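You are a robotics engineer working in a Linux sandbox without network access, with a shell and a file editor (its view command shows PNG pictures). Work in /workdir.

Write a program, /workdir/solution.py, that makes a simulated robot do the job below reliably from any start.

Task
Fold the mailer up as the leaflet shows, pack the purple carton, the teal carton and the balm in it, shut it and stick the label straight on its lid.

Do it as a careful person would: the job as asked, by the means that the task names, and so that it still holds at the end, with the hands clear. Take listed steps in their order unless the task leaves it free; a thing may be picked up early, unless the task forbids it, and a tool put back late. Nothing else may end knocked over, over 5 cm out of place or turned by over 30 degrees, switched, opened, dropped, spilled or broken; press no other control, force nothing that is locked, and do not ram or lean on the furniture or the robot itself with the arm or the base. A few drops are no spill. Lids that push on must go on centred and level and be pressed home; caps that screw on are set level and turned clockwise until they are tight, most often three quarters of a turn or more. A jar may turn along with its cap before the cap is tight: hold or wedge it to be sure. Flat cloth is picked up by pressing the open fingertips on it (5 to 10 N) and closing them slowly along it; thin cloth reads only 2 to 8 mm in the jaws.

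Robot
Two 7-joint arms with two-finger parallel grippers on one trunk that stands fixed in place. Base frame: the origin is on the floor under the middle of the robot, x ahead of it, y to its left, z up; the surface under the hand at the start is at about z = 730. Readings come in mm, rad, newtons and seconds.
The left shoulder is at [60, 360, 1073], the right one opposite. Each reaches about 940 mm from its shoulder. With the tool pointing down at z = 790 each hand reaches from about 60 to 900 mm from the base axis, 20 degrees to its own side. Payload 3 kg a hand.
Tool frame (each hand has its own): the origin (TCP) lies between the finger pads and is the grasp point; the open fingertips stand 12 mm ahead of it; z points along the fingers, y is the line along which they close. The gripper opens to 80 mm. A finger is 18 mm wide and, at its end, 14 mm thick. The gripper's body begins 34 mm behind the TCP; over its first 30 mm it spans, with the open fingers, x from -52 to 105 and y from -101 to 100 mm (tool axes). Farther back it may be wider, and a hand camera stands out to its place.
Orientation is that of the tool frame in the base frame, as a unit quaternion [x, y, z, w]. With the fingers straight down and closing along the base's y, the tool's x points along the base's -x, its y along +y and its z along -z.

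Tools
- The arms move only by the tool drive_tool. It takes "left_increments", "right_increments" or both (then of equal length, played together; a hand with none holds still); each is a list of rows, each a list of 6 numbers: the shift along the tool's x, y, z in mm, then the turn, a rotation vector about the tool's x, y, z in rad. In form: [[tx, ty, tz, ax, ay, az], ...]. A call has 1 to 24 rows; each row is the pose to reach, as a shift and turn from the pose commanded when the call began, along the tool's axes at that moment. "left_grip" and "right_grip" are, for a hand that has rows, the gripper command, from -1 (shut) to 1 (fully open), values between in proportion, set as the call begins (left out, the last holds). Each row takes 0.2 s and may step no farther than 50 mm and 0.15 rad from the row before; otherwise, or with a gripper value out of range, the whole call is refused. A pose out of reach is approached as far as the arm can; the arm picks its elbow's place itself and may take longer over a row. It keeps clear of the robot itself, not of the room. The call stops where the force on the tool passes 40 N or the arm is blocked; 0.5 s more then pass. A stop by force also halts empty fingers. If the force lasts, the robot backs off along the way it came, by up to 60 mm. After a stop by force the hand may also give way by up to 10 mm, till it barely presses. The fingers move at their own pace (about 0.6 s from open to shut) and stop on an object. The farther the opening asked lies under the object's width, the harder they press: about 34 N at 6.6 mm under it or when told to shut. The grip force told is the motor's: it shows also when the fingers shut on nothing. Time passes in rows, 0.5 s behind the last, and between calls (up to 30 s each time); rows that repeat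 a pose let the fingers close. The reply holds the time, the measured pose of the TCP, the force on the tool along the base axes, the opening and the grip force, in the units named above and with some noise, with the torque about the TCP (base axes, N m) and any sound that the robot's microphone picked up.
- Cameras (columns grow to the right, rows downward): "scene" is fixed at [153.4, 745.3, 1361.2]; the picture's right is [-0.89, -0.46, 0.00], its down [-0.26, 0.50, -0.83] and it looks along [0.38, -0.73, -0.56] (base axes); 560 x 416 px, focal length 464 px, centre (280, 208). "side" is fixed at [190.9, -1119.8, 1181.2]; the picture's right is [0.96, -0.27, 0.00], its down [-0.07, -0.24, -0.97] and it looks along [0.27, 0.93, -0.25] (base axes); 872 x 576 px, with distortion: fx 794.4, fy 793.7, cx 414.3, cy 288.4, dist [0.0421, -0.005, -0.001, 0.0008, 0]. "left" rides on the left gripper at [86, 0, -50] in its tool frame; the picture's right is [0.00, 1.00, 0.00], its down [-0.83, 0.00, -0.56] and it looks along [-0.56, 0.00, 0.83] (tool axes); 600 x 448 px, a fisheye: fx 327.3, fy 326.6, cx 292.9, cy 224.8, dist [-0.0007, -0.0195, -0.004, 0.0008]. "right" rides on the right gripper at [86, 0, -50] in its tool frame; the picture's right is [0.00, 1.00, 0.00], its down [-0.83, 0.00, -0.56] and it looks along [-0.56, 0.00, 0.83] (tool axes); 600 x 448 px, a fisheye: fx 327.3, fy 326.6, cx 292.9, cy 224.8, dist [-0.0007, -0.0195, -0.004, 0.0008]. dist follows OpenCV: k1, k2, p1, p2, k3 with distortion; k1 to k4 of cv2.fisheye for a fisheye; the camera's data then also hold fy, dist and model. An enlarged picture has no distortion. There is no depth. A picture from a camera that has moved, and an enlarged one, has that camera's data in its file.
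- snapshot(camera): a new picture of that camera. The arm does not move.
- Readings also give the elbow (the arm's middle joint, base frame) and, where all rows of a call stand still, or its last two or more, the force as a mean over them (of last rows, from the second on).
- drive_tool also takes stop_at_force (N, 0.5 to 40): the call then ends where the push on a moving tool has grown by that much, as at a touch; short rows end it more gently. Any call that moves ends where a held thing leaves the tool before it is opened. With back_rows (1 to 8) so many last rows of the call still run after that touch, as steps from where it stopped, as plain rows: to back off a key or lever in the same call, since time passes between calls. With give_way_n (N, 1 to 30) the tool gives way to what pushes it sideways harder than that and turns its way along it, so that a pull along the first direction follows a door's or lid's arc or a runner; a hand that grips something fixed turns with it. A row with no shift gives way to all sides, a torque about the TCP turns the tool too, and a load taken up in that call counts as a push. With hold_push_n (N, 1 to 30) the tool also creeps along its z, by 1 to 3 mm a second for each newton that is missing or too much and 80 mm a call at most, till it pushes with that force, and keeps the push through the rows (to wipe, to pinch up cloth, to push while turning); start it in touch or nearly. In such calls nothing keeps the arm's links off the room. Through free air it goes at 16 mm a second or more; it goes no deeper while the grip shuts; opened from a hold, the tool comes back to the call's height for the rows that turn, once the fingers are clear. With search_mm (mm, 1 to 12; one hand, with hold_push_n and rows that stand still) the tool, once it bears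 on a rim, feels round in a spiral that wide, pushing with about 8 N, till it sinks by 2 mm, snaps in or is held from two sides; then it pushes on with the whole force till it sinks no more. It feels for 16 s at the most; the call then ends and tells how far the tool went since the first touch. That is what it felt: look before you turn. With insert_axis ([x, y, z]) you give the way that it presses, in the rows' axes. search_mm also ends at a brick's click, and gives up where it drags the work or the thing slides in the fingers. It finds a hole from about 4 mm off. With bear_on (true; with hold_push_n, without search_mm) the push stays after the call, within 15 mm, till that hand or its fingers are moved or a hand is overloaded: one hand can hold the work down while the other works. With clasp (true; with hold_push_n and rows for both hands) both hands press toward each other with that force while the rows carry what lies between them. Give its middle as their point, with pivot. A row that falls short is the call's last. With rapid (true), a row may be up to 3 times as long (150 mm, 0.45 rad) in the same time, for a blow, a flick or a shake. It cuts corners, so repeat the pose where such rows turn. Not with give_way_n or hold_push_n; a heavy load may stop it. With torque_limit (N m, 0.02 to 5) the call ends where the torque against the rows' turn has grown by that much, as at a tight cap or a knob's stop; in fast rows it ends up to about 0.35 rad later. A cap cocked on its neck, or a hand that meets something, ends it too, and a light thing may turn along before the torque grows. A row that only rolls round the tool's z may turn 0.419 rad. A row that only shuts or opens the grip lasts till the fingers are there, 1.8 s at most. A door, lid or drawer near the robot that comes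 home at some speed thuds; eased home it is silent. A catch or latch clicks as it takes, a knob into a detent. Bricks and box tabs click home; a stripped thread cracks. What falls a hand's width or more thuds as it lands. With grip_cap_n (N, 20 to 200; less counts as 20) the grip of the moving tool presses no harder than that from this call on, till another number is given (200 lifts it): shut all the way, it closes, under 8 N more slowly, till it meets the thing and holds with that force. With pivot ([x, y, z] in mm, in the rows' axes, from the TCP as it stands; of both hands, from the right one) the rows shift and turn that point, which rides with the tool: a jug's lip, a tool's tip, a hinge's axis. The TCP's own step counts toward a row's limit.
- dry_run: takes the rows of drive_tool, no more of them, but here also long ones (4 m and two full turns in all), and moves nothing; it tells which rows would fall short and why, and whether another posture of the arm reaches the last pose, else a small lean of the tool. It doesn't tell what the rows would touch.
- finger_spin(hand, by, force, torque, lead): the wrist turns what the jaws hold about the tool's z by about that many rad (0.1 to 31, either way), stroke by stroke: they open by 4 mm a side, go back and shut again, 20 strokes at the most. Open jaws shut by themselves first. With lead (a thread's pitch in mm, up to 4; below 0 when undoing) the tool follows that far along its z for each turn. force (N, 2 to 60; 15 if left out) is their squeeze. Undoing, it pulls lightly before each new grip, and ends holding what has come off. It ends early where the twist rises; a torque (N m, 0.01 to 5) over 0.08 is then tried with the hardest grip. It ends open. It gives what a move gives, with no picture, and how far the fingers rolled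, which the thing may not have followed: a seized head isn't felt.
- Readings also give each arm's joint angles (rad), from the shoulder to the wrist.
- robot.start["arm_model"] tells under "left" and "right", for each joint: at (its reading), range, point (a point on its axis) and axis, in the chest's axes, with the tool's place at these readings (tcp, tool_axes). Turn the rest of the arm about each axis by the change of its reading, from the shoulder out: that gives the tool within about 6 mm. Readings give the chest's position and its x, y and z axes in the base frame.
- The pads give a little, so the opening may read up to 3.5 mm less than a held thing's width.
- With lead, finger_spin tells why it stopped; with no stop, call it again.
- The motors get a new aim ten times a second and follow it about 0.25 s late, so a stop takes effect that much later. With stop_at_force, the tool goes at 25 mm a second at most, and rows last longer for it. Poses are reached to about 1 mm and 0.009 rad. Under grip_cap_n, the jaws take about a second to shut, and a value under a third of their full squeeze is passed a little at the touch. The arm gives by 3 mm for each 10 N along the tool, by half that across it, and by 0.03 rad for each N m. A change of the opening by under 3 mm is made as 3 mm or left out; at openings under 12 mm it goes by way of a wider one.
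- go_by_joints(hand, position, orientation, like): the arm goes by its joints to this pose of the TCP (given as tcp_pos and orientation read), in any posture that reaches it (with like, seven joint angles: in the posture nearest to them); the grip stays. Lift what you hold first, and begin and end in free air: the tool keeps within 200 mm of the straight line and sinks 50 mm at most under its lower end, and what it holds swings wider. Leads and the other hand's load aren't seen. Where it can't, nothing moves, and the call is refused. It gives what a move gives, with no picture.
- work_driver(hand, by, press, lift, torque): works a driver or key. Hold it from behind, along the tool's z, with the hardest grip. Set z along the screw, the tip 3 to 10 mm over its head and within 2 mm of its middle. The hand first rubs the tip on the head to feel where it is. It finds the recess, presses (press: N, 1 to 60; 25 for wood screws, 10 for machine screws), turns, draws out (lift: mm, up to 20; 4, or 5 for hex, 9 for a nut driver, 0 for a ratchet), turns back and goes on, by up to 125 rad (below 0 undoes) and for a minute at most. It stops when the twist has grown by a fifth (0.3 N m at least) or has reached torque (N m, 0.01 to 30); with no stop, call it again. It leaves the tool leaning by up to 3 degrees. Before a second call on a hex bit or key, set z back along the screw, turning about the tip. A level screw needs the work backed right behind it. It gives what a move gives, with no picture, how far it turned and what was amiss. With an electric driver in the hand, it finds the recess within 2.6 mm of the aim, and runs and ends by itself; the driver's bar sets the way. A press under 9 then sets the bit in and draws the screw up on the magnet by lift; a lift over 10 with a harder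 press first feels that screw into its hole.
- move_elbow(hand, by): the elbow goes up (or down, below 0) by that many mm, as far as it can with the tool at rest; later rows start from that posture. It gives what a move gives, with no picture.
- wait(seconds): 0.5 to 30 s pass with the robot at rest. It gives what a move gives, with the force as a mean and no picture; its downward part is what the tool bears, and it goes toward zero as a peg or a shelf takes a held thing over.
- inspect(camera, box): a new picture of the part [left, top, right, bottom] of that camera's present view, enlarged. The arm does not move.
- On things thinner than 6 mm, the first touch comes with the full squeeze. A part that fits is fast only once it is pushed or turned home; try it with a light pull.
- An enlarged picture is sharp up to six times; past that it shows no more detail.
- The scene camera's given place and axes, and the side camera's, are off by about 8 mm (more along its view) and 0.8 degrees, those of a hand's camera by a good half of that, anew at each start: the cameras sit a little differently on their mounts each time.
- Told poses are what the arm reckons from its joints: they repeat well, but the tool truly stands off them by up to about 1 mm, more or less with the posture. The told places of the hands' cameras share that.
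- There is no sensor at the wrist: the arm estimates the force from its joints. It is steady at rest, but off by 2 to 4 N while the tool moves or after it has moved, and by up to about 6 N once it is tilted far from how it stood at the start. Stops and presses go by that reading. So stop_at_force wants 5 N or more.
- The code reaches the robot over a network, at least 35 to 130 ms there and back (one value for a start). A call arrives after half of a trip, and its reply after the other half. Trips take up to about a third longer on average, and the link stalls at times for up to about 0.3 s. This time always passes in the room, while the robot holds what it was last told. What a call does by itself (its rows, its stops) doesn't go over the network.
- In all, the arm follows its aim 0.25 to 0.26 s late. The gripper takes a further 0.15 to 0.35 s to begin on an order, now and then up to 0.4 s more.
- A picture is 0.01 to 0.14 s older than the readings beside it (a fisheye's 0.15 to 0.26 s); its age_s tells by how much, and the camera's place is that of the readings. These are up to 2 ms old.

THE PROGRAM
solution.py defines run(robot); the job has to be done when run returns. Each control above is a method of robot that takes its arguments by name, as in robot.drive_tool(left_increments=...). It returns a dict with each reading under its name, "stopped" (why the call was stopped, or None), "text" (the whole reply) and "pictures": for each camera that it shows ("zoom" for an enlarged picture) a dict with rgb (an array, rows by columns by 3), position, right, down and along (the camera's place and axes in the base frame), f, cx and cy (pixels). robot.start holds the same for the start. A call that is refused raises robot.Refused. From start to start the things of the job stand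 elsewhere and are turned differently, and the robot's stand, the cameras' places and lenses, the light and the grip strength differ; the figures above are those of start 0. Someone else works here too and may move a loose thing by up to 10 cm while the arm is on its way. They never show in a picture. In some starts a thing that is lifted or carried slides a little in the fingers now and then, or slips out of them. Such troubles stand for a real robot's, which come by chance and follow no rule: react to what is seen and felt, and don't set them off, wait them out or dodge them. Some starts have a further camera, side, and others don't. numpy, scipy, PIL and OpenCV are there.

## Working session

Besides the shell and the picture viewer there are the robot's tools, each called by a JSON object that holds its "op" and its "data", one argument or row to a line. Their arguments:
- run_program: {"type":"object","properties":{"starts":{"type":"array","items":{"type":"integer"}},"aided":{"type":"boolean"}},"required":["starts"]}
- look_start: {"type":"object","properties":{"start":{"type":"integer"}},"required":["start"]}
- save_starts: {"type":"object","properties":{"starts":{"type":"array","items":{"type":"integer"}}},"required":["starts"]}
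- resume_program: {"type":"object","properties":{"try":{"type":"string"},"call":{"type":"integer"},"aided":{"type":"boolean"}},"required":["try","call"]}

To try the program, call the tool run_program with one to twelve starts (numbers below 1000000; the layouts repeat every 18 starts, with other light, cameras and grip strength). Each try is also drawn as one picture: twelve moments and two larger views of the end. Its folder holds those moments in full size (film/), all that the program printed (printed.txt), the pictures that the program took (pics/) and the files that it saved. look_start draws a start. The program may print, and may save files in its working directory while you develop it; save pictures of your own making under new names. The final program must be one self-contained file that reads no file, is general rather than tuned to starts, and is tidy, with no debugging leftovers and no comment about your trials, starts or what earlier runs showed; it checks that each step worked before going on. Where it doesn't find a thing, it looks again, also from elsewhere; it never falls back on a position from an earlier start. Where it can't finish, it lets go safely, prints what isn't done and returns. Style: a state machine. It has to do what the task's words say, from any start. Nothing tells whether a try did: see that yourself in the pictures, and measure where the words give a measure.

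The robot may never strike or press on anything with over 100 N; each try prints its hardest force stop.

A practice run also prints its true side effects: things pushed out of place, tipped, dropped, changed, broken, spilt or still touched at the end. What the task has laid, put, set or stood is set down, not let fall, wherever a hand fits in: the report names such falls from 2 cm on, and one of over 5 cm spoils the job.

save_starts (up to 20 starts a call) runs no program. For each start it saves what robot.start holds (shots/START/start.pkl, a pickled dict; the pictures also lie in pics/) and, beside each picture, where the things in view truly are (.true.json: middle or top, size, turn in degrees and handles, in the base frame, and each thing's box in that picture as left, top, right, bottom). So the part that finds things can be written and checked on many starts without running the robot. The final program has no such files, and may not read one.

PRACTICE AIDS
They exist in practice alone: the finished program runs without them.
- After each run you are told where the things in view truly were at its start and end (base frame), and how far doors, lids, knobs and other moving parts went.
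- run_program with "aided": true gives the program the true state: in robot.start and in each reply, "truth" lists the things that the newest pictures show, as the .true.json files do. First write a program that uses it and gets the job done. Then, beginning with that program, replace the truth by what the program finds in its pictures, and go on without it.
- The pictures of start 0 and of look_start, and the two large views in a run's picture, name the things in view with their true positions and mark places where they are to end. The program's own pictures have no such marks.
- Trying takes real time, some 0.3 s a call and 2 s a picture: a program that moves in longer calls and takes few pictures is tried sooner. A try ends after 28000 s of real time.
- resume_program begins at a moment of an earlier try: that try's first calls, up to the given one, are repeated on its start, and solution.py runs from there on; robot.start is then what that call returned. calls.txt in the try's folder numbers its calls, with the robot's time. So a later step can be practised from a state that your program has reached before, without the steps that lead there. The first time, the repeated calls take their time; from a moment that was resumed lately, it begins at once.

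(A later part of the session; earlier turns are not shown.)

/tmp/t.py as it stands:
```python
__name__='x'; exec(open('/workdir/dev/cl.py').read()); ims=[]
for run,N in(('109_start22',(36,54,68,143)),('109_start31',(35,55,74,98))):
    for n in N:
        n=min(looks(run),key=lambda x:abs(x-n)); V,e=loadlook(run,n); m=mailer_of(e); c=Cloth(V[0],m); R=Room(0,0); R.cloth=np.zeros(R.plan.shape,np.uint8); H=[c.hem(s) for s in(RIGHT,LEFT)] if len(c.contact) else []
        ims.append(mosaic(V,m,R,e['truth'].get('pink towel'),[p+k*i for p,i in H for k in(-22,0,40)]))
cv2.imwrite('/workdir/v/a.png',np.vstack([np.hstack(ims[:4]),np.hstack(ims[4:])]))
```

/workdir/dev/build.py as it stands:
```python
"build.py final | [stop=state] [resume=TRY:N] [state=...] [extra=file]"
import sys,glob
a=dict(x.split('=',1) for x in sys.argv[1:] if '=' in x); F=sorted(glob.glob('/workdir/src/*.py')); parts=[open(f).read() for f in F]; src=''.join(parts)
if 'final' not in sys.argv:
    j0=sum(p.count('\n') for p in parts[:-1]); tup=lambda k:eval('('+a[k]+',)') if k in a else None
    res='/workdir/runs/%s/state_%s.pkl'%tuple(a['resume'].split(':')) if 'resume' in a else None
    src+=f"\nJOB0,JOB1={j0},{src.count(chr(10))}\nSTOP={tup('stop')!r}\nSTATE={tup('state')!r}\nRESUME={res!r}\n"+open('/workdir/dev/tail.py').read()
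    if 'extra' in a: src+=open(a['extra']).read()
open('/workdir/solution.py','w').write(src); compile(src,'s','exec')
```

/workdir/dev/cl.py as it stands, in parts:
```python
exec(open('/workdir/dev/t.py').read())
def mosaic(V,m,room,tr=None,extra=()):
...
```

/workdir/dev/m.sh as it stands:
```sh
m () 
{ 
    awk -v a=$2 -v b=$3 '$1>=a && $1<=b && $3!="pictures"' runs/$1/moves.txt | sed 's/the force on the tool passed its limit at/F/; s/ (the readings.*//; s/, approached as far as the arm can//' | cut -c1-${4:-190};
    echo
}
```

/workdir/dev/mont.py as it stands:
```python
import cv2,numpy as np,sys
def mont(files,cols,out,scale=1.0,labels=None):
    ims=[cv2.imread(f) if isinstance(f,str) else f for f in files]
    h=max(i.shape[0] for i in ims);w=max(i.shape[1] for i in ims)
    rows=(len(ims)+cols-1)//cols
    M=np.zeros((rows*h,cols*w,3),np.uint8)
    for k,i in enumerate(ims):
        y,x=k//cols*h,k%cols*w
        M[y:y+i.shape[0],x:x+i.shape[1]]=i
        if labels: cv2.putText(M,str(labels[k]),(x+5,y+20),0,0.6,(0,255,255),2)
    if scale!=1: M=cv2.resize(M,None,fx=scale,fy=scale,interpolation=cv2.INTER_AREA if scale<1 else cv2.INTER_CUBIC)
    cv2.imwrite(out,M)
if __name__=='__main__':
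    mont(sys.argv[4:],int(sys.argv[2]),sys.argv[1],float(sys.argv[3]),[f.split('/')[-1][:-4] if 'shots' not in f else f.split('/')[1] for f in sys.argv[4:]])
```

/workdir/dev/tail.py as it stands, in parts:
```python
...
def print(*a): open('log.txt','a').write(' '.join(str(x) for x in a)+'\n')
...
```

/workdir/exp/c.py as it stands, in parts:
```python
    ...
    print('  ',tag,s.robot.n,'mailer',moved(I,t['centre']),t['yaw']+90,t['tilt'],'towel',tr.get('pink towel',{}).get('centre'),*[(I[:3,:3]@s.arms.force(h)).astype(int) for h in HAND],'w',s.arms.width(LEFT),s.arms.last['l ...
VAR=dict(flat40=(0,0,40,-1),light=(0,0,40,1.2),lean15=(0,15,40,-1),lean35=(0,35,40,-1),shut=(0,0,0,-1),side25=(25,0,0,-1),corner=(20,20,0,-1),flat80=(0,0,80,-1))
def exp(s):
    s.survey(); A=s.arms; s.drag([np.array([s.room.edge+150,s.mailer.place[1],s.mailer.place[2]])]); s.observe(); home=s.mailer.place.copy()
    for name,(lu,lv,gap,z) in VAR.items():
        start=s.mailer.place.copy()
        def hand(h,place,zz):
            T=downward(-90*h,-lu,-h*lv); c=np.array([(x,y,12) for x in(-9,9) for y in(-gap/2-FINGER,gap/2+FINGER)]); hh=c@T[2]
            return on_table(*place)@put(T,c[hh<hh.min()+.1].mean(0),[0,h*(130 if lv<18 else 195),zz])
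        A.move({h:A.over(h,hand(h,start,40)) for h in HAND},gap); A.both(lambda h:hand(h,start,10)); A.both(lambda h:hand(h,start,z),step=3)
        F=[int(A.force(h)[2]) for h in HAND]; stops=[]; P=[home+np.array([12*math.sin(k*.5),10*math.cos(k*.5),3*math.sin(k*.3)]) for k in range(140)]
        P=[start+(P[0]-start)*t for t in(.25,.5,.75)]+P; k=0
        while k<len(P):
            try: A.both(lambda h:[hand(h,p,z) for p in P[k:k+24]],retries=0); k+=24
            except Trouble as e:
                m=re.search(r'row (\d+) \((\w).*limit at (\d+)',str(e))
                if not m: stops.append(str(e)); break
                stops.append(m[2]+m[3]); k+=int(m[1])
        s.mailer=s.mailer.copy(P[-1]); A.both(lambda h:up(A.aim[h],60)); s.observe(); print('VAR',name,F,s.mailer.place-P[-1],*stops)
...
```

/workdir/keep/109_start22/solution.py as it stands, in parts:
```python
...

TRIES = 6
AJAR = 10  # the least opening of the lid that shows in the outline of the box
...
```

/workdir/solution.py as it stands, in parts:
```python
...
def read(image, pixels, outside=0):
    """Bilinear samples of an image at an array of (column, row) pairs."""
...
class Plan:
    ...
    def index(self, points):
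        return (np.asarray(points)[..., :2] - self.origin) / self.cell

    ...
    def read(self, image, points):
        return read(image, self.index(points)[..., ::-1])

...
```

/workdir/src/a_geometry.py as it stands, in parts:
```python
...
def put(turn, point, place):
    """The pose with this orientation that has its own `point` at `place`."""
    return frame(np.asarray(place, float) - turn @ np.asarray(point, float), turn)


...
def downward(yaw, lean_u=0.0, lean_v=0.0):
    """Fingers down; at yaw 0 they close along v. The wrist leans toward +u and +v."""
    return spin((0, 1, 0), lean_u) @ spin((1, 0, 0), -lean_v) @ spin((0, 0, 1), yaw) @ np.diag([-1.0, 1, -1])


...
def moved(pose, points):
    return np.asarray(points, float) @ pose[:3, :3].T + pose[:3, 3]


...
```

{"op": "run_program", "data": {
  "starts": [1,2,6,8],
  "aided": true
}}

```text
start 1: the program ran to its end; ended at 269 s after 119 calls; force stops 13, the hardest at 65 N; side effects: none; picture: runs/110_start1/film.png
truly, at the start (base frame, mm): mailer middle [431.0, 87.0, 731.0], turned -102.0 degrees; purple carton middle [579.0, -269.0, 749.0], turned 84.0 degrees; mailer inside top [435.0, 86.0, 733.0], turned -102.0 degrees; teal carton middle [636.0, -277.0, 749.0], turned 82.0 degrees; balm middle [691.0, -285.0, 747.0], turned 79.0 degrees; label middle [369.0, -285.0, 805.0], turned -120.0 degrees; swatch stick middle [558.0, -468.0, 748.0], turned 90.0 degrees; swatch stick middle [524.0, -468.0, 748.0], turned 89.0 degrees; swatch stick middle [591.0, -468.0, 748.0], turned 91.0 degrees; label feeder middle [402.0, -305.0, 767.0], turned -120.0 degrees; swatch stick middle [629.0, -468.0, 748.0], turned 89.0 degrees; mailer front wall middle [341.0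, 106.0, 731.0], turned to 0.0 degrees (shut 90.0, open 0.0); mailer right outer wall middle [405.0, -40.0, 732.0], turned to 0.0 degrees (shut 90.0, open 0.0); goods board middle [636.0, -277.0, 733.0], turned 82.0 degrees; mailer right front ear middle [317.0, -14.0, 732.0], turned to 0.0 degrees (shut 90.0, open 0.0); swatch stick middle [663.0, -468.0, 748.0], turned 90.0 degrees
truly, at the end (base frame, mm): mailer middle [403.0, 103.0, 732.0], turned -100.0 degrees; purple carton middle [579.0, -269.0, 749.0], turned 84.0 degrees; mailer inside top [407.0, 103.0, 733.0], turned -100.0 degrees; teal carton middle [636.0, -277.0, 749.0], turned 82.0 degrees; balm middle [691.0, -285.0, 747.0], turned 79.0 degrees; label middle [369.0, -285.0, 805.0], turned -120.0 degrees; mailer left outer wall middle [425.0, 231.0, 732.0], turned to -0.0 degrees (shut 90.0, open 0.0); mailer right outer wall middle [381.0, -25.0, 732.0], turned to -0.0 degrees (shut 90.0, open 0.0); mailer left wall top middle [431.0, 266.0, 732.0], turned to 0.2 degrees (shut 90.0, open 0.0); mailer right wall top middle [375.0, -59.0, 732.0], turned to 0.1 degrees (shut 90.0, open 0.0); mailer right inner wall middle [370.0, -93.0, 732.0], turned to 0.0 degrees (shut 90.0, open 0.0); mailer left inner wall middle [437.0, 300.0, 732.0], turned to 0.1 degrees (shut 90.0, open 0.0); mailer left front ear middle [334.0, 239.0, 732.0], turned to 0.1 degrees (shut 90.0, open 0.0); mailer right front ear middle [292.0, -2.0, 732.0], turned to 0.0 degrees (shut 90.0, open 0.0); mailer left back ear middle [515.0, 208.0, 732.0], turned to 0.0 degrees (shut 90.0, open 0.0); mailer right back ear middle [473.0, -33.0, 732.0], turned to 0.0 degrees (shut 90.0, open 0.0)
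truly, parts that move: mailer front wall turns from 90 (shut) to 0 (open) degrees: 0 at the start, 0 to 0 on the way, 0 at the end; mailer right outer wall turns from 90 (shut) to 0 (open) degrees: 0 at the start, 0 to 0 on the way, -0 at the end; mailer right front ear turns from 90 (shut) to 0 (open) degrees: 0 at the start, 0 to 0.1 on the way, 0 at the end; mailer right inner wall turns from 90 (shut) to 0 (open) degrees: -0 at the start, -0.3 to 0.1 on the way, 0 at the end; mailer right wall top turns from 90 (shut) to 0 (open) degrees: -0 at the start, -0.1 to 1 on the way, 0.1 at the end; mailer left front ear turns from 90 (shut) to 0 (open) degrees: -0 at the start, -0 to 0.1 on the way, 0.1 at the end; mailer left wall top turns from 90 (shut) to 0 (open) degrees: 0.2 at the start, -0.1 to 0.8 on the way, 0.2 at the end; mailer left inner wall turns from 90 (shut) to 0 (open) degrees: 0.2 at the start, 0.1 to 0.2 on the way, 0.1 at the end

start 2: the program ran to its end; ended at 394 s after 154 calls; force stops 9, the hardest at 57 N; side effects: none; picture: runs/110_start2/film.png
truly, at the start (base frame, mm): mailer middle [456.0, 146.0, 731.0], turned -96.0 degrees; purple carton middle [748.0, -180.0, 749.0], turned -102.0 degrees; mailer inside top [460.0, 145.0, 733.0], turned -96.0 degrees; teal carton middle [693.0, -165.0, 749.0], turned -105.0 degrees; balm middle [639.0, -151.0, 747.0], turned -108.0 degrees; label middle [453.0, -208.0, 805.0], turned -58.0 degrees; mailer left lid wing middle [651.0, 237.0, 731.0], turned to 0.0 degrees (shut 90.0, open 0.0); mailer left back ear middle [559.0, 258.0, 731.0], turned to 0.0 degrees (shut 90.0, open 0.0); mailer lid middle [639.0, 127.0, 731.0], turned to -0.0 degrees (shut 90.0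, open 0.0); mailer left wall top middle [472.0, 310.0, 731.0], turned to 0.0 degrees (shut 90.0, open 0.0); mailer left outer wall middle [469.0, 275.0, 731.0], turned to 0.0 degrees (shut 90.0, open 0.0); mailer left inner wall middle [476.0, 344.0, 731.0], turned to 0.0 degrees (shut 90.0, open 0.0); mailer back wall middle [548.0, 136.0, 731.0], turned to -0.0 degrees (shut 90.0, open 0.0); pink towel middle [608.0, 485.0, 753.0], its own corners [[664.0, 573.0, 733.0], [552.0, 499.0, 732.0], [489.0, 439.0, 733.0], [775.0, 494.0, 733.0]], 30% lying open; label feeder middle [486.0, -188.0, 767.0], turned -58.0 degrees; mailer tuck flap middle [726.0, 119.0, 731.0], turned to -0.0 degrees (shut 90.0, open 0.0)
truly, at the end (base frame, mm): mailer middle [492.0, 163.0, 732.0], turned -99.0 degrees; purple carton middle [748.0, -180.0, 749.0], turned -102.0 degrees; mailer inside top [496.0, 163.0, 733.0], turned -99.0 degrees; teal carton middle [693.0, -165.0, 749.0], turned -105.0 degrees; balm middle [639.0, -151.0, 747.0], turned -108.0 degrees; label middle [453.0, -208.0, 805.0], turned -58.0 degrees; mailer left inner wall middle [524.0, 360.0, 732.0], turned to 0.0 degrees (shut 90.0, open 0.0); mailer left wall top middle [519.0, 326.0, 732.0], turned to 0.2 degrees (shut 90.0, open 0.0); label feeder middle [486.0, -188.0, 767.0], turned -58.0 degrees; mailer left outer wall middle [513.0, 292.0, 732.0], turned to 0.0 degrees (shut 90.0, open 0.0); mailer right inner wall middle [460.0, -33.0, 732.0], turned to 0.0 degrees (shut 90.0, open 0.0); mailer right wall top middle [466.0, 1.0, 732.0], turned to 0.2 degrees (shut 90.0, open 0.0); mailer right back ear middle [563.0, 28.0, 732.0], turned to 0.0 degrees (shut 90.0, open 0.0); mailer right outer wall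 middle [471.0, 35.0, 732.0], turned to -0.0 degrees (shut 90.0, open 0.0); mailer left back ear middle [602.0, 269.0, 732.0], turned to 0.0 degrees (shut 90.0, open 0.0); pink towel middle [608.0, 485.0, 753.0], its own corners [[664.0, 573.0, 733.0], [552.0, 499.0, 732.0], [489.0, 439.0, 733.0], [775.0, 494.0, 733.0]], 30% lying open
truly, parts that move: mailer left lid wing turns from 90 (shut) to 0 (open) degrees: 0 at the start, 0 to 0 on the way, 0 at the end; mailer left back ear turns from 90 (shut) to 0 (open) degrees: 0 at the start, 0 to 0 on the way, 0 at the end; mailer lid turns from 90 (shut) to 0 (open) degrees: -0 at the start, -0 to -0 on the way, -0 at the end; mailer left wall top turns from 90 (shut) to 0 (open) degrees: 0 at the start, -0.1 to 0.5 on the way, 0.2 at the end; mailer left outer wall turns from 90 (shut) to 0 (open) degrees: 0 at the start, 0 to 0 on the way, 0 at the end; mailer left inner wall turns from 90 (shut) to 0 (open) degrees: 0 at the start, 0 to 0.1 on the way, 0 at the end; mailer back wall turns from 90 (shut) to 0 (open) degrees: -0 at the start, -0 to -0 on the way, 0 at the end; mailer tuck flap turns from 90 (shut) to 0 (open) degrees: -0 at the start, -0 to -0 on the way, -0 at the end

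start 6: the program ran to its end; ended at 397 s after 195 calls; force stops 65, the hardest at 173 N; side effects: none; picture: runs/110_start6/film.png
truly, at the start (base frame, mm): mailer middle [425.0, 130.0, 731.0], turned -95.0 degrees; purple carton middle [619.0, -205.0, 749.0], turned -165.0 degrees; mailer inside top [429.0, 130.0, 733.0], turned -95.0 degrees; teal carton middle [607.0, -149.0, 749.0], turned -167.0 degrees; balm middle [595.0, -95.0, 747.0], turned -170.0 degrees; label middle [328.0, -184.0, 805.0], turned -98.0 degrees; mailer lid middle [609.0, 116.0, 731.0], turned to -0.0 degrees (shut 90.0, open 0.0); mailer left lid wing middle [619.0, 226.0, 731.0], turned to 0.0 degrees (shut 90.0, open 0.0); mailer tuck flap middle [696.0, 108.0, 731.0], turned to -0.0 degrees (shut 90.0, open 0.0); leaflet middle [842.0, 83.0, 863.0], turned -85.0 degrees; swatch stick middle [592.0, -368.0, 748.0], turned 91.0 degrees; swatch stick middle [558.0, -368.0, 748.0], turned 90.0 degrees; swatch stick middle [629.0, -368.0, 748.0], turned 89.0 degrees; swatch stick middle [524.0, -368.0, 748.0], turned 89.0 degrees; mailer back wall middle [518.0, 123.0, 731.0], turned to -0.0 degrees (shut 90.0, open 0.0); swatch stick middle [663.0, -368.0, 748.0], turned 90.0 degrees
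truly, at the end (base frame, mm): mailer middle [423.0, 128.0, 732.0], turned -91.0 degrees; purple carton middle [619.0, -205.0, 749.0], turned -165.0 degrees; mailer inside top [427.0, 128.0, 733.0], turned -91.0 degrees; teal carton middle [607.0, -149.0, 749.0], turned -167.0 degrees; balm middle [595.0, -95.0, 747.0], turned -170.0 degrees; label middle [328.0, -184.0, 805.0], turned -98.0 degrees; mailer left inner wall middle [426.0, 327.0, 732.0], turned to 0.0 degrees (shut 90.0, open 0.0); mailer right inner wall middle [420.0, -71.0, 732.0], turned to 0.0 degrees (shut 90.0, open 0.0); mailer right wall top middle [421.0, -37.0, 732.0], turned to 0.1 degrees (shut 90.0, open 0.0); mailer left wall top middle [425.0, 293.0, 732.0], turned to 0.4 degrees (shut 90.0, open 0.0); label feeder middle [366.0, -189.0, 767.0], turned -98.0 degrees; mailer right outer wall middle [421.0, -2.0, 732.0], turned to -0.0 degrees (shut 90.0, open 0.0); mailer left outer wall middle [425.0, 258.0, 732.0], turned to -0.0 degrees (shut 90.0, open 0.0); mailer right back ear middle [513.0, 4.0, 732.0], turned to 0.0 degrees (shut 90.0, open 0.0); mailer left back ear middle [516.0, 249.0, 732.0], turned to 0.0 degrees (shut 90.0, open 0.0); pink towel middle [508.0, 485.0, 753.0], its own corners [[564.0, 573.0, 733.0], [452.0, 499.0, 732.0], [389.0, 439.0, 733.0], [675.0, 494.0, 733.0]], 30% lying open
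truly, parts that move: mailer lid turns from 90 (shut) to 0 (open) degrees: -0 at the start, -0 to -0 on the way, 0 at the end; mailer left lid wing turns from 90 (shut) to 0 (open) degrees: 0 at the start, 0 to 0 on the way, 0 at the end; mailer tuck flap turns from 90 (shut) to 0 (open) degrees: -0 at the start, -0 to -0 on the way, -0 at the end; mailer back wall turns from 90 (shut) to 0 (open) degrees: -0 at the start, -0 to -0 on the way, -0 at the end; mailer right inner wall turns from 90 (shut) to 0 (open) degrees: 0 at the start, 0 to 0.1 on the way, 0 at the end; mailer left outer wall turns from 90 (shut) to 0 (open) degrees: 0 at the start, 0 to 0 on the way, -0 at the end; mailer left wall top turns from 90 (shut) to 0 (open) degrees: 0 at the start, -0.1 to 0.4 on the way, 0.4 at the end; mailer left front ear turns from 90 (shut) to 0 (open) degrees: -0 at the start, -0 to 0.1 on the way, -0 at the end

start 8: the program ran to its end; ended at 419 s after 192 calls; force stops 62, the hardest at 93 N; side effects: none; picture: runs/110_start8/film.png
truly, at the start (base frame, mm): mailer middle [404.0, 192.0, 731.0], turned -79.0 degrees; purple carton middle [751.0, -213.0, 749.0], turned -114.0 degrees; mailer inside top [408.0, 193.0, 733.0], turned -79.0 degrees; teal carton middle [700.0, -188.0, 749.0], turned -116.0 degrees; balm middle [649.0, -163.0, 747.0], turned -119.0 degrees; label middle [370.0, -193.0, 805.0], turned -63.0 degrees; mailer lid middle [586.0, 226.0, 731.0], turned to 0.0 degrees (shut 90.0, open 0.0); swatch stick middle [608.0, -368.0, 748.0], turned 90.0 degrees; mailer right lid wing middle [607.0, 118.0, 731.0], turned to 0.0 degrees (shut 90.0, open 0.0); swatch stick middle [642.0, -368.0, 748.0], turned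 91.0 degrees; swatch stick middle [574.0, -368.0, 748.0], turned 89.0 degrees; mailer tuck flap middle [672.0, 242.0, 731.0], turned to -0.0 degrees (shut 90.0, open 0.0); swatch stick middle [679.0, -368.0, 748.0], turned 89.0 degrees; mailer back wall middle [496.0, 209.0, 731.0], turned to -0.0 degrees (shut 90.0, open 0.0); swatch stick middle [713.0, -368.0, 748.0], turned 90.0 degrees; stick rest middle [660.0, -370.0, 737.0], turned -90.0 degrees
truly, at the end (base frame, mm): mailer middle [462.0, 185.0, 732.0], turned -73.0 degrees; purple carton middle [751.0, -213.0, 749.0], turned -114.0 degrees; mailer inside top [466.0, 186.0, 733.0], turned -73.0 degrees; teal carton middle [700.0, -188.0, 749.0], turned -116.0 degrees; balm middle [649.0, -163.0, 747.0], turned -119.0 degrees; label middle [370.0, -193.0, 805.0], turned -63.0 degrees; pink towel middle [560.0, 483.0, 753.0], its own corners [[614.0, 573.0, 733.0], [502.0, 499.0, 732.0], [518.0, 385.0, 733.0], [725.0, 494.0, 733.0]], 29% lying open; mailer right wall top middle [510.0, 28.0, 732.0], turned to 0.1 degrees (shut 90.0, open 0.0); mailer right inner wall middle [520.0, -5.0, 732.0], turned to 0.1 degrees (shut 90.0, open 0.0); mailer right outer wall middle [500.0, 61.0, 732.0], turned to -0.0 degrees (shut 90.0, open 0.0); mailer right front ear middle [410.0, 41.0, 732.0], turned to 0.0 degrees (shut 90.0, open 0.0); mailer left inner wall middle [404.0, 376.0, 732.0], turned to 0.1 degrees (shut 90.0, open 0.0); mailer left back ear middle [514.0, 329.0, 732.0], turned to 0.0 degrees (shut 90.0, open 0.0); mailer left wall top middle [414.0, 343.0, 732.0], turned to 0.1 degrees (shut 90.0, open 0.0); mailer left outer wall middle [424.0, 310.0, 732.0], turned to -0.0 degrees (shut 90.0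, open 0.0); mailer right back ear middle [586.0, 95.0, 732.0], turned to 0.1 degrees (shut 90.0, open 0.0)
truly, parts that move: mailer lid turns from 90 (shut) to 0 (open) degrees: 0 at the start, 0 to 0 on the way, 0 at the end; mailer right lid wing turns from 90 (shut) to 0 (open) degrees: 0 at the start, 0 to 0 on the way, 0 at the end; mailer tuck flap turns from 90 (shut) to 0 (open) degrees: -0 at the start, -0 to -0 on the way, -0 at the end; mailer back wall turns from 90 (shut) to 0 (open) degrees: -0 at the start, -0 to -0 on the way, -0 at the end; mailer left outer wall turns from 90 (shut) to 0 (open) degrees: 0 at the start, 0 to 0 on the way, -0 at the end; mailer left wall top turns from 90 (shut) to 0 (open) degrees: 0 at the start, -0.1 to 0.7 on the way, 0.1 at the end; mailer left back ear turns from 90 (shut) to 0 (open) degrees: 0 at the start, 0 to 0.1 on the way, 0 at the end; mailer right inner wall turns from 90 (shut) to 0 (open) degrees: 0 at the start, 0 to 0.1 on the way, 0.1 at the end
```

```bash
cd /workdir; grep -h "^VAR\|^exp\|Error" runs/110*/log.txt | sort | cut -c1-170
```

```text
VAR corner [10, 6] [3.2 2.7 0.6]
VAR corner [6, 3] [4.5 0.9 0.4]
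VAR corner [8, 5] [3.9 1.7 0.5]
VAR flat40 [10, 8] [-34.1 10.9 4.4] r40 r40 l40
VAR flat40 [11, 9] [-35.6 5.6 5.6] l42 l42 l45 l40 l55 l64 l40 l49
VAR flat40 [12, 9] [-25.9 -2.8 2.9] l58 l42 l52 l40 l40 l40 l76 l44 l64 l41
VAR flat40 [9, 9] [-44.9 12.0 3.3]
VAR flat80 [10, 7] [4.7 6.7 -1.0] l40 l40
VAR flat80 [11, 9] [15.5 -11.9 5.6] l40 l40 l54 l46 l50 l46 l40 l40 l41 l40 l63 l40 l40 l40 l48 l81 l49 l52 l46 l48 l60 l40 l40 l54 l49 l57 l48 l42
VAR flat80 [12, 9] [24.7 -17.5 9.1] l60 l47 l40 l48 l93 l45 l42 l58 l40 l68 l40 l70 l48 l44 l40 l53 l40 l55 l61 l60 l40 l70 l47 l65 l41 l73 l43 l43 r40 l44
VAR lean15 [12, 7] [-5.6 9.1 2.9]
VAR lean15 [13, 6] [-8.1 3.9 6.9] l42 l65 l40 l40
VAR lean15 [15, 10] [-12.2 -1.7 14.9] l46 l173 l45 l40 l43 l48 l42 l55 l40 l43 l56 l40 l41 l48 l68
VAR lean15 [15, 9] [-8.8 -2.4 8.1] l54 l64 l41 l82 l40 l40 l41 l40 l40
VAR lean35 [12, 11] [-2.1 4.3 0.6]
VAR lean35 [13, 12] [-2.3 6.3 2.3]
VAR lean35 [14, 8] [-3.6 8.5 1.1]
VAR lean35 [15, 9] [-0.5 6.7 0.6]
VAR light [11, 3] [-37.4 9.0 6.1] l57 l67 l54 l41 l40 l44 l40
VAR light [6, 3] [-28.8 9.3 7.8] l50 l62 l40
VAR light [6, 6] [-31.4 13.6 5.9] l57 l47
VAR light [9, 6] [-30.1 10.1 13.2] l62 l58 l59 l62 l40 l47 l41 l40
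VAR shut [10, 10] [8.7 1.6 4.9] l43 l48 l86 l40 l44 l50
VAR shut [10, 3] [-3.1 6.2 3.9] l41 l41 l40
VAR shut [10, 8] [-1.5 9.9 3.9] l40 l42 l40 l40
VAR shut [13, 8] [4.3 -0.9 4.0] l40 l40 l40 l43 l40
VAR side25 [10, 6] [2.8 1.3 0.8]
VAR side25 [11, 5] [3.5 11.0 1.4]
VAR side25 [11, 8] [5.8 10.2 1.1]
exp: a pose is out of reach
```

```bash
cd /workdir; python - <<'E'
s=open('exp/c.py').read()
s=s.replace(s[s.index('VAR=dict'):s.index('def exp')],'''VAR=dict(a_side4=(4,0,0,-1,130),b_side10=(10,0,0,-2,130),c_side25hard=(25,0,0,-4,130),d_lean22g80=(0,-22,80,-1,195),e_lean35g80=(0,35,80,-1,195),f_side3lean15g80=(3,15,80,-2,195),g_side2lean22=(2,-22,80,-2,70),h_side6g80=(6,0,80,-2,130),i_sideback15=(-15,0,0,-2,130))
''').replace('(lu,lv,gap,z)','(lu,lv,gap,z,vv)').replace('(130 if lv<18 else 195)','vv').replace('range(140)','range(93)').replace("stops.append(m[2]+m[3]); k+=int(m[1])","stops.append(m[2]+m[3]+'@%d'%(k+int(m[1]))); k+=int(m[1])\n                if len(stops)>1: P=P[:k]")
open('exp/c.py','w').write(s)
E
python dev/build.py state="'exp'" extra=exp/c.py; sed -i 's/^TRIES = 6/TRIES = 1/' solution.py; tail -12 solution.py | cut -c1-140
```

```text
        A.move({h:A.over(h,hand(h,start,40)) for h in HAND},gap); A.both(lambda h:hand(h,start,10)); A.both(lambda h:hand(h,start,z),step=3)
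        F=[int(A.force(h)[2]) for h in HAND]; stops=[]; P=[home+np.array([12*math.sin(k*.5),10*math.cos(k*.5),3*math.sin(k*.3)]) for k in ra
        P=[start+(P[0]-start)*t for t in(.25,.5,.75)]+P; k=0
        while k<len(P):
            try: A.both(lambda h:[hand(h,p,z) for p in P[k:k+24]],retries=0); k+=24
            except Trouble as e:
                m=re.search(r'row (\d+) \((\w).*limit at (\d+)',str(e))
                if not m: stops.append(str(e)); break
                stops.append(m[2]+m[3]+'@%d'%(k+int(m[1]))); k+=int(m[1])
                if len(stops)>1: P=P[:k]
        s.mailer=s.mailer.copy(P[-1]); A.both(lambda h:up(A.aim[h],60)); s.observe(); print('VAR',name,F,s.mailer.place-P[-1],*stops)
Dev.exp=exp
```

{"op": "run_program", "data": {
  "starts": [6,8],
  "aided": true
}}

```text
start 6: the program ran to its end; ended at 107 s after 63 calls; force stops 0; side effects: none; picture: runs/111_start6/film.png
truly, at the start (base frame, mm): mailer middle [425.0, 130.0, 731.0], turned -95.0 degrees; purple carton middle [619.0, -205.0, 749.0], turned -165.0 degrees; mailer inside top [429.0, 130.0, 733.0], turned -95.0 degrees; teal carton middle [607.0, -149.0, 749.0], turned -167.0 degrees; balm middle [595.0, -95.0, 747.0], turned -170.0 degrees; label middle [328.0, -184.0, 805.0], turned -98.0 degrees; mailer lid middle [609.0, 116.0, 731.0], turned to -0.0 degrees (shut 90.0, open 0.0); mailer left lid wing middle [619.0, 226.0, 731.0], turned to 0.0 degrees (shut 90.0, open 0.0); mailer tuck flap middle [696.0, 108.0, 731.0], turned to -0.0 degrees (shut 90.0, open 0.0); leaflet middle [842.0, 83.0, 863.0], turned -85.0 degrees; swatch stick middle [592.0, -368.0, 748.0], turned 91.0 degrees; swatch stick middle [558.0, -368.0, 748.0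], turned 90.0 degrees; swatch stick middle [629.0, -368.0, 748.0], turned 89.0 degrees; swatch stick middle [524.0, -368.0, 748.0], turned 89.0 degrees; mailer back wall middle [518.0, 123.0, 731.0], turned to -0.0 degrees (shut 90.0, open 0.0); swatch stick middle [663.0, -368.0, 748.0], turned 90.0 degrees
truly, at the end (base frame, mm): mailer middle [415.0, 126.0, 732.0], turned -92.0 degrees; purple carton middle [619.0, -205.0, 749.0], turned -165.0 degrees; mailer inside top [419.0, 126.0, 733.0], turned -92.0 degrees; teal carton middle [607.0, -149.0, 749.0], turned -167.0 degrees; balm middle [595.0, -95.0, 747.0], turned -170.0 degrees; label middle [328.0, -184.0, 805.0], turned -98.0 degrees; mailer right outer wall middle [411.0, -4.0, 731.0], turned to -0.0 degrees (shut 90.0, open 0.0); mailer left outer wall middle [420.0, 256.0, 731.0], turned to -0.0 degrees (shut 90.0, open 0.0); mailer right wall top middle [410.0, -39.0, 732.0], turned to 0.1 degrees (shut 90.0, open 0.0); mailer left wall top middle [421.0, 291.0, 732.0], turned to 0.2 degrees (shut 90.0, open 0.0); mailer right inner wall middle [409.0, -73.0, 732.0], turned to -0.0 degrees (shut 90.0, open 0.0); mailer left inner wall middle [422.0, 325.0, 732.0], turned to 0.0 degrees (shut 90.0, open 0.0); mailer right front ear middle [320.0, 7.0, 732.0], turned to 0.0 degrees (shut 90.0, open 0.0); mailer left front ear middle [328.0, 252.0, 732.0], turned to 0.0 degrees (shut 90.0, open 0.0); mailer left back ear middle [511.0, 245.0, 732.0], turned to 0.0 degrees (shut 90.0, open 0.0); mailer right back ear middle [503.0, 1.0, 732.0], turned to 0.0 degrees (shut 90.0, open 0.0)
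truly, parts that move: mailer lid turns from 90 (shut) to 0 (open) degrees: -0 at the start, -0 to -0 on the way, -0 at the end; mailer left lid wing turns from 90 (shut) to 0 (open) degrees: 0 at the start, 0 to 0 on the way, 0 at the end; mailer tuck flap turns from 90 (shut) to 0 (open) degrees: -0 at the start, -0 to -0 on the way, -0 at the end; mailer back wall turns from 90 (shut) to 0 (open) degrees: -0 at the start, -0 to -0 on the way, -0 at the end; mailer right inner wall turns from 90 (shut) to 0 (open) degrees: 0 at the start, 0 to 0 on the way, -0 at the end; mailer left outer wall turns from 90 (shut) to 0 (open) degrees: 0 at the start, 0 to 0 on the way, -0 at the end; mailer left wall top turns from 90 (shut) to 0 (open) degrees: 0 at the start, 0 to 0.2 on the way, 0.2 at the end; mailer left front ear turns from 90 (shut) to 0 (open) degrees: -0 at the start, -0 to -0 on the way, 0 at the end

start 8: the program ran to its end; ended at 317 s after 140 calls; force stops 5, the hardest at 48 N; side effects: none; picture: runs/111_start8/film.png
truly, at the start (base frame, mm): mailer middle [404.0, 192.0, 731.0], turned -79.0 degrees; purple carton middle [751.0, -213.0, 749.0], turned -114.0 degrees; mailer inside top [408.0, 193.0, 733.0], turned -79.0 degrees; teal carton middle [700.0, -188.0, 749.0], turned -116.0 degrees; balm middle [649.0, -163.0, 747.0], turned -119.0 degrees; label middle [370.0, -193.0, 805.0], turned -63.0 degrees; mailer lid middle [586.0, 226.0, 731.0], turned to 0.0 degrees (shut 90.0, open 0.0); swatch stick middle [608.0, -368.0, 748.0], turned 90.0 degrees; mailer right lid wing middle [607.0, 118.0, 731.0], turned to 0.0 degrees (shut 90.0, open 0.0); swatch stick middle [642.0, -368.0, 748.0], turned 91.0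 degrees; swatch stick middle [574.0, -368.0, 748.0], turned 89.0 degrees; mailer tuck flap middle [672.0, 242.0, 731.0], turned to -0.0 degrees (shut 90.0, open 0.0); swatch stick middle [679.0, -368.0, 748.0], turned 89.0 degrees; mailer back wall middle [496.0, 209.0, 731.0], turned to -0.0 degrees (shut 90.0, open 0.0); swatch stick middle [713.0, -368.0, 748.0], turned 90.0 degrees; stick rest middle [660.0, -370.0, 737.0], turned -90.0 degrees
truly, at the end (base frame, mm): mailer middle [448.0, 191.0, 732.0], turned -77.0 degrees; purple carton middle [751.0, -213.0, 749.0], turned -114.0 degrees; mailer inside top [452.0, 192.0, 733.0], turned -77.0 degrees; teal carton middle [700.0, -188.0, 749.0], turned -116.0 degrees; balm middle [649.0, -163.0, 747.0], turned -119.0 degrees; label middle [370.0, -193.0, 805.0], turned -63.0 degrees; mailer right inner wall middle [494.0, -3.0, 732.0], turned to 0.1 degrees (shut 90.0, open 0.0); mailer right wall top middle [486.0, 30.0, 732.0], turned to 0.2 degrees (shut 90.0, open 0.0); pink towel middle [559.0, 477.0, 748.0], its own corners [[614.0, 573.0, 733.0], [500.0, 510.0, 732.0], [505.0, 386.0, 733.0], [727.0, 496.0, 733.0]], 36% lying open; mailer right outer wall middle [478.0, 64.0, 732.0], turned to -0.0 degrees (shut 90.0, open 0.0); mailer left back ear middle [510.0, 331.0, 732.0], turned to 0.1 degrees (shut 90.0, open 0.0); mailer left inner wall middle [403.0, 385.0, 732.0], turned to 0.0 degrees (shut 90.0, open 0.0); mailer left wall top middle [411.0, 352.0, 732.0], turned to 0.1 degrees (shut 90.0, open 0.0); mailer left outer wall middle [419.0, 318.0, 732.0], turned to -0.0 degrees (shut 90.0, open 0.0); mailer right front ear middle [387.0, 51.0, 732.0], turned to 0.0 degrees (shut 90.0, open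 0.0); mailer right back ear middle [566.0, 93.0, 732.0], turned to 0.1 degrees (shut 90.0, open 0.0)
truly, parts that move: mailer lid turns from 90 (shut) to 0 (open) degrees: 0 at the start, 0 to 0 on the way, 0 at the end; mailer right lid wing turns from 90 (shut) to 0 (open) degrees: 0 at the start, 0 to 0 on the way, 0 at the end; mailer tuck flap turns from 90 (shut) to 0 (open) degrees: -0 at the start, -0 to -0 on the way, -0 at the end; mailer back wall turns from 90 (shut) to 0 (open) degrees: -0 at the start, -0 to -0 on the way, -0 at the end; mailer left outer wall turns from 90 (shut) to 0 (open) degrees: 0 at the start, 0 to 0 on the way, -0 at the end; mailer left wall top turns from 90 (shut) to 0 (open) degrees: 0 at the start, -0.1 to 0.2 on the way, 0.1 at the end; mailer left back ear turns from 90 (shut) to 0 (open) degrees: 0 at the start, 0 to 0.2 on the way, 0.1 at the end; mailer right inner wall turns from 90 (shut) to 0 (open) degrees: 0 at the start, 0 to 0.1 on the way, 0.1 at the end
```

```bash
cd /workdir; grep -h "^VAR\|^exp\|Error" runs/111*/log.txt | sort | cut -c1-170
```

```text
VAR a_side4 [11, 7] [3.6 1.9 0.4]
VAR a_side4 [11, 8] [3.1 3.8 0.1]
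VAR b_side10 [11, 9] [2.3 -0.3 0.2]
VAR b_side10 [13, 7] [1.8 1.6 0.6]
VAR c_side25hard [18, 10] [1.7 3.9 1.0]
VAR d_lean22g80 [14, 6] [-1.1 1.2 2.2] l48@19 l42@55
VAR e_lean35g80 [19, 9] [5.4 10.3 0.3]
VAR f_side3lean15g80 [13, 9] [3.9 2.7 0.1]
VAR g_side2lean22 [10, 8] [2.4 -8.5 1.1] l40@26 l40@40
VAR h_side6g80 [13, 6] [3.3 2.8 0.5]
VAR i_sideback15 [16, 7] [2.2 2.9 -0.0]
exp: a pose is out of reach
```

```bash
cd /workdir; grep -h -B12 "twist_ear.*limit at" runs/089*/log.txt runs/097*/log.txt | grep "fold_ears\|twist_ear" | cut -c1-70; python - <<'E'
exec(open('/workdir/dev/t.py').read())
H=put(downward(-90,-2,22),[9,0,12],[92,55,4]); print(moved(H,[(x,y,12) for x in(-9,9) for y in(-53.2,53.2)]))
H=put(downward(0,-6),[9,0,12],[25,-42,3]); print(moved(H,[(x,y,12) for x in(-9,9) for y in(-53.2,53.2)]))
H=put(downward(90,0,15),[-9,0,12],[0,-195,3]); print(moved(H,[(x,y,12) for x in(-9,9) for y in(-53.2,53.2)]))
E
. dev/m.sh; grep " fold_ears\| carry_lid" runs/097_start9/moves.txt | cut -c1-100 | head -36
```

```text
[142 202s/343] make_room sides fold_ears -1
[156 220s/367] fold_ears -1
[187 280s/508] fold_ears 1
   ! 199 twist_ear 408 stopped in row 1 (left hand): the force on the 
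[[ 38.6  38.3   8.9]
 [144.9  38.3  12.6]
 [ 38.8  55.    2.1]
 [145.2  55.    5.9]]
[[ 42.9 -95.2   4.9]
 [ 42.9  11.2   4.9]
 [ 25.  -95.2   3. ]
 [ 25.   11.2   3. ]]
[[  53.2 -195.     3. ]
 [ -53.2 -195.     3. ]
 [  53.2 -212.4    7.7]
 [ -53.2 -212.4    7.7]]
130 178 carry_lid 363  L[176 88 99] F[0 -1 -2] w39.8 R[34 -42 104] F[0 -1 1] w79.4
134 181 carry_lid 364  L[176 87 19] F[0 -1 -2] w39.8 R[34 -42 15] F[0 -1 3] w79.4
135 182 carry_lid 365  L[176 87 19] F[1 0 -2] w3.0
136 183 carry_lid 366  R[34 -41 12] F[-1 -2 5] w79.4
137 185 carry_lid 366  R[31 -41 6] F[-3 -1 23] w79.4
138 189 carry_lid 368  L[141 90 80] F[13 6 -3] w3.0
139 192 carry_lid 369 
140 194 carry_lid 370  L[171 87 42] F[-2 -1 0] w3.0
141 195 carry_lid 371  L[172 88 41] F[-1 -1 -1] w29.9
142 196 carry_lid 371  L[187 87 118] F[0 -1 -2] w29.9
143 197 carry_lid 372  R[34 -42 114] F[1 -1 1] w79.4
148 206 carry_lid 363  L[177 87 100] F[0 0 0] w40.0 R[-18 -42 104] F[0 -2 2] w79.4
152 209 carry_lid 364  L[176 86 20] F[-1 0 -2] w40.0 R[-18 -42 15] F[-1 -2 3] w79.4
153 211 carry_lid 365  L[176 88 20] F[0 0 -1] w3.0
154 211 carry_lid 366  R[-18 -42 11] F[-1 -1 3] w79.4
155 213 carry_lid 366  R[-18 -42 4] F[-2 -1 18] w79.4
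156 218 carry_lid 368  L[115 89 84] F[6 4 -4] w3.0
157 222 carry_lid 368  L[64 88 59] F[4 3 12] w3.0
158 230 carry_lid 369 
159 232 carry_lid 370  L[114 87 82] F[-1 1 -5] w3.0
160 233 carry_lid 371  L[113 87 82] F[-1 0 -1] w29.9
161 234 carry_lid 371  L[128 88 159] F[-1 1 -2] w29.9
162 236 carry_lid 372  R[-18 -43 114] F[0 -1 1] w79.4
180 257 fold_ears 383  L[0 204 96] F[1 -1 0] w79.8
184 259 fold_ears 384  L[0 204 17] F[1 0 0] w79.8
185 260 fold_ears 385  L[0 204 12] F[1 0 0] w79.8
186 262 fold_ears 385  L[0 204 5] F[1 3 22] w79.8
205 309 fold_ears 388  L[0 203 115] F[1 -1 0] w79.8
211 317 fold_ears 383  R[0 -204 95] F[-1 0 2] w80.0
215 319 fold_ears 384  R[0 -204 18] F[0 -1 2] w80.0
216 320 fold_ears 385  R[1 -204 12] F[0 -2 2] w80.0
217 321 fold_ears 385  R[0 -204 5] F[-2 -4 20] w79.8
236 373 fold_ears 388  R[0 -204 115] F[0 -2 1] w80.0
```

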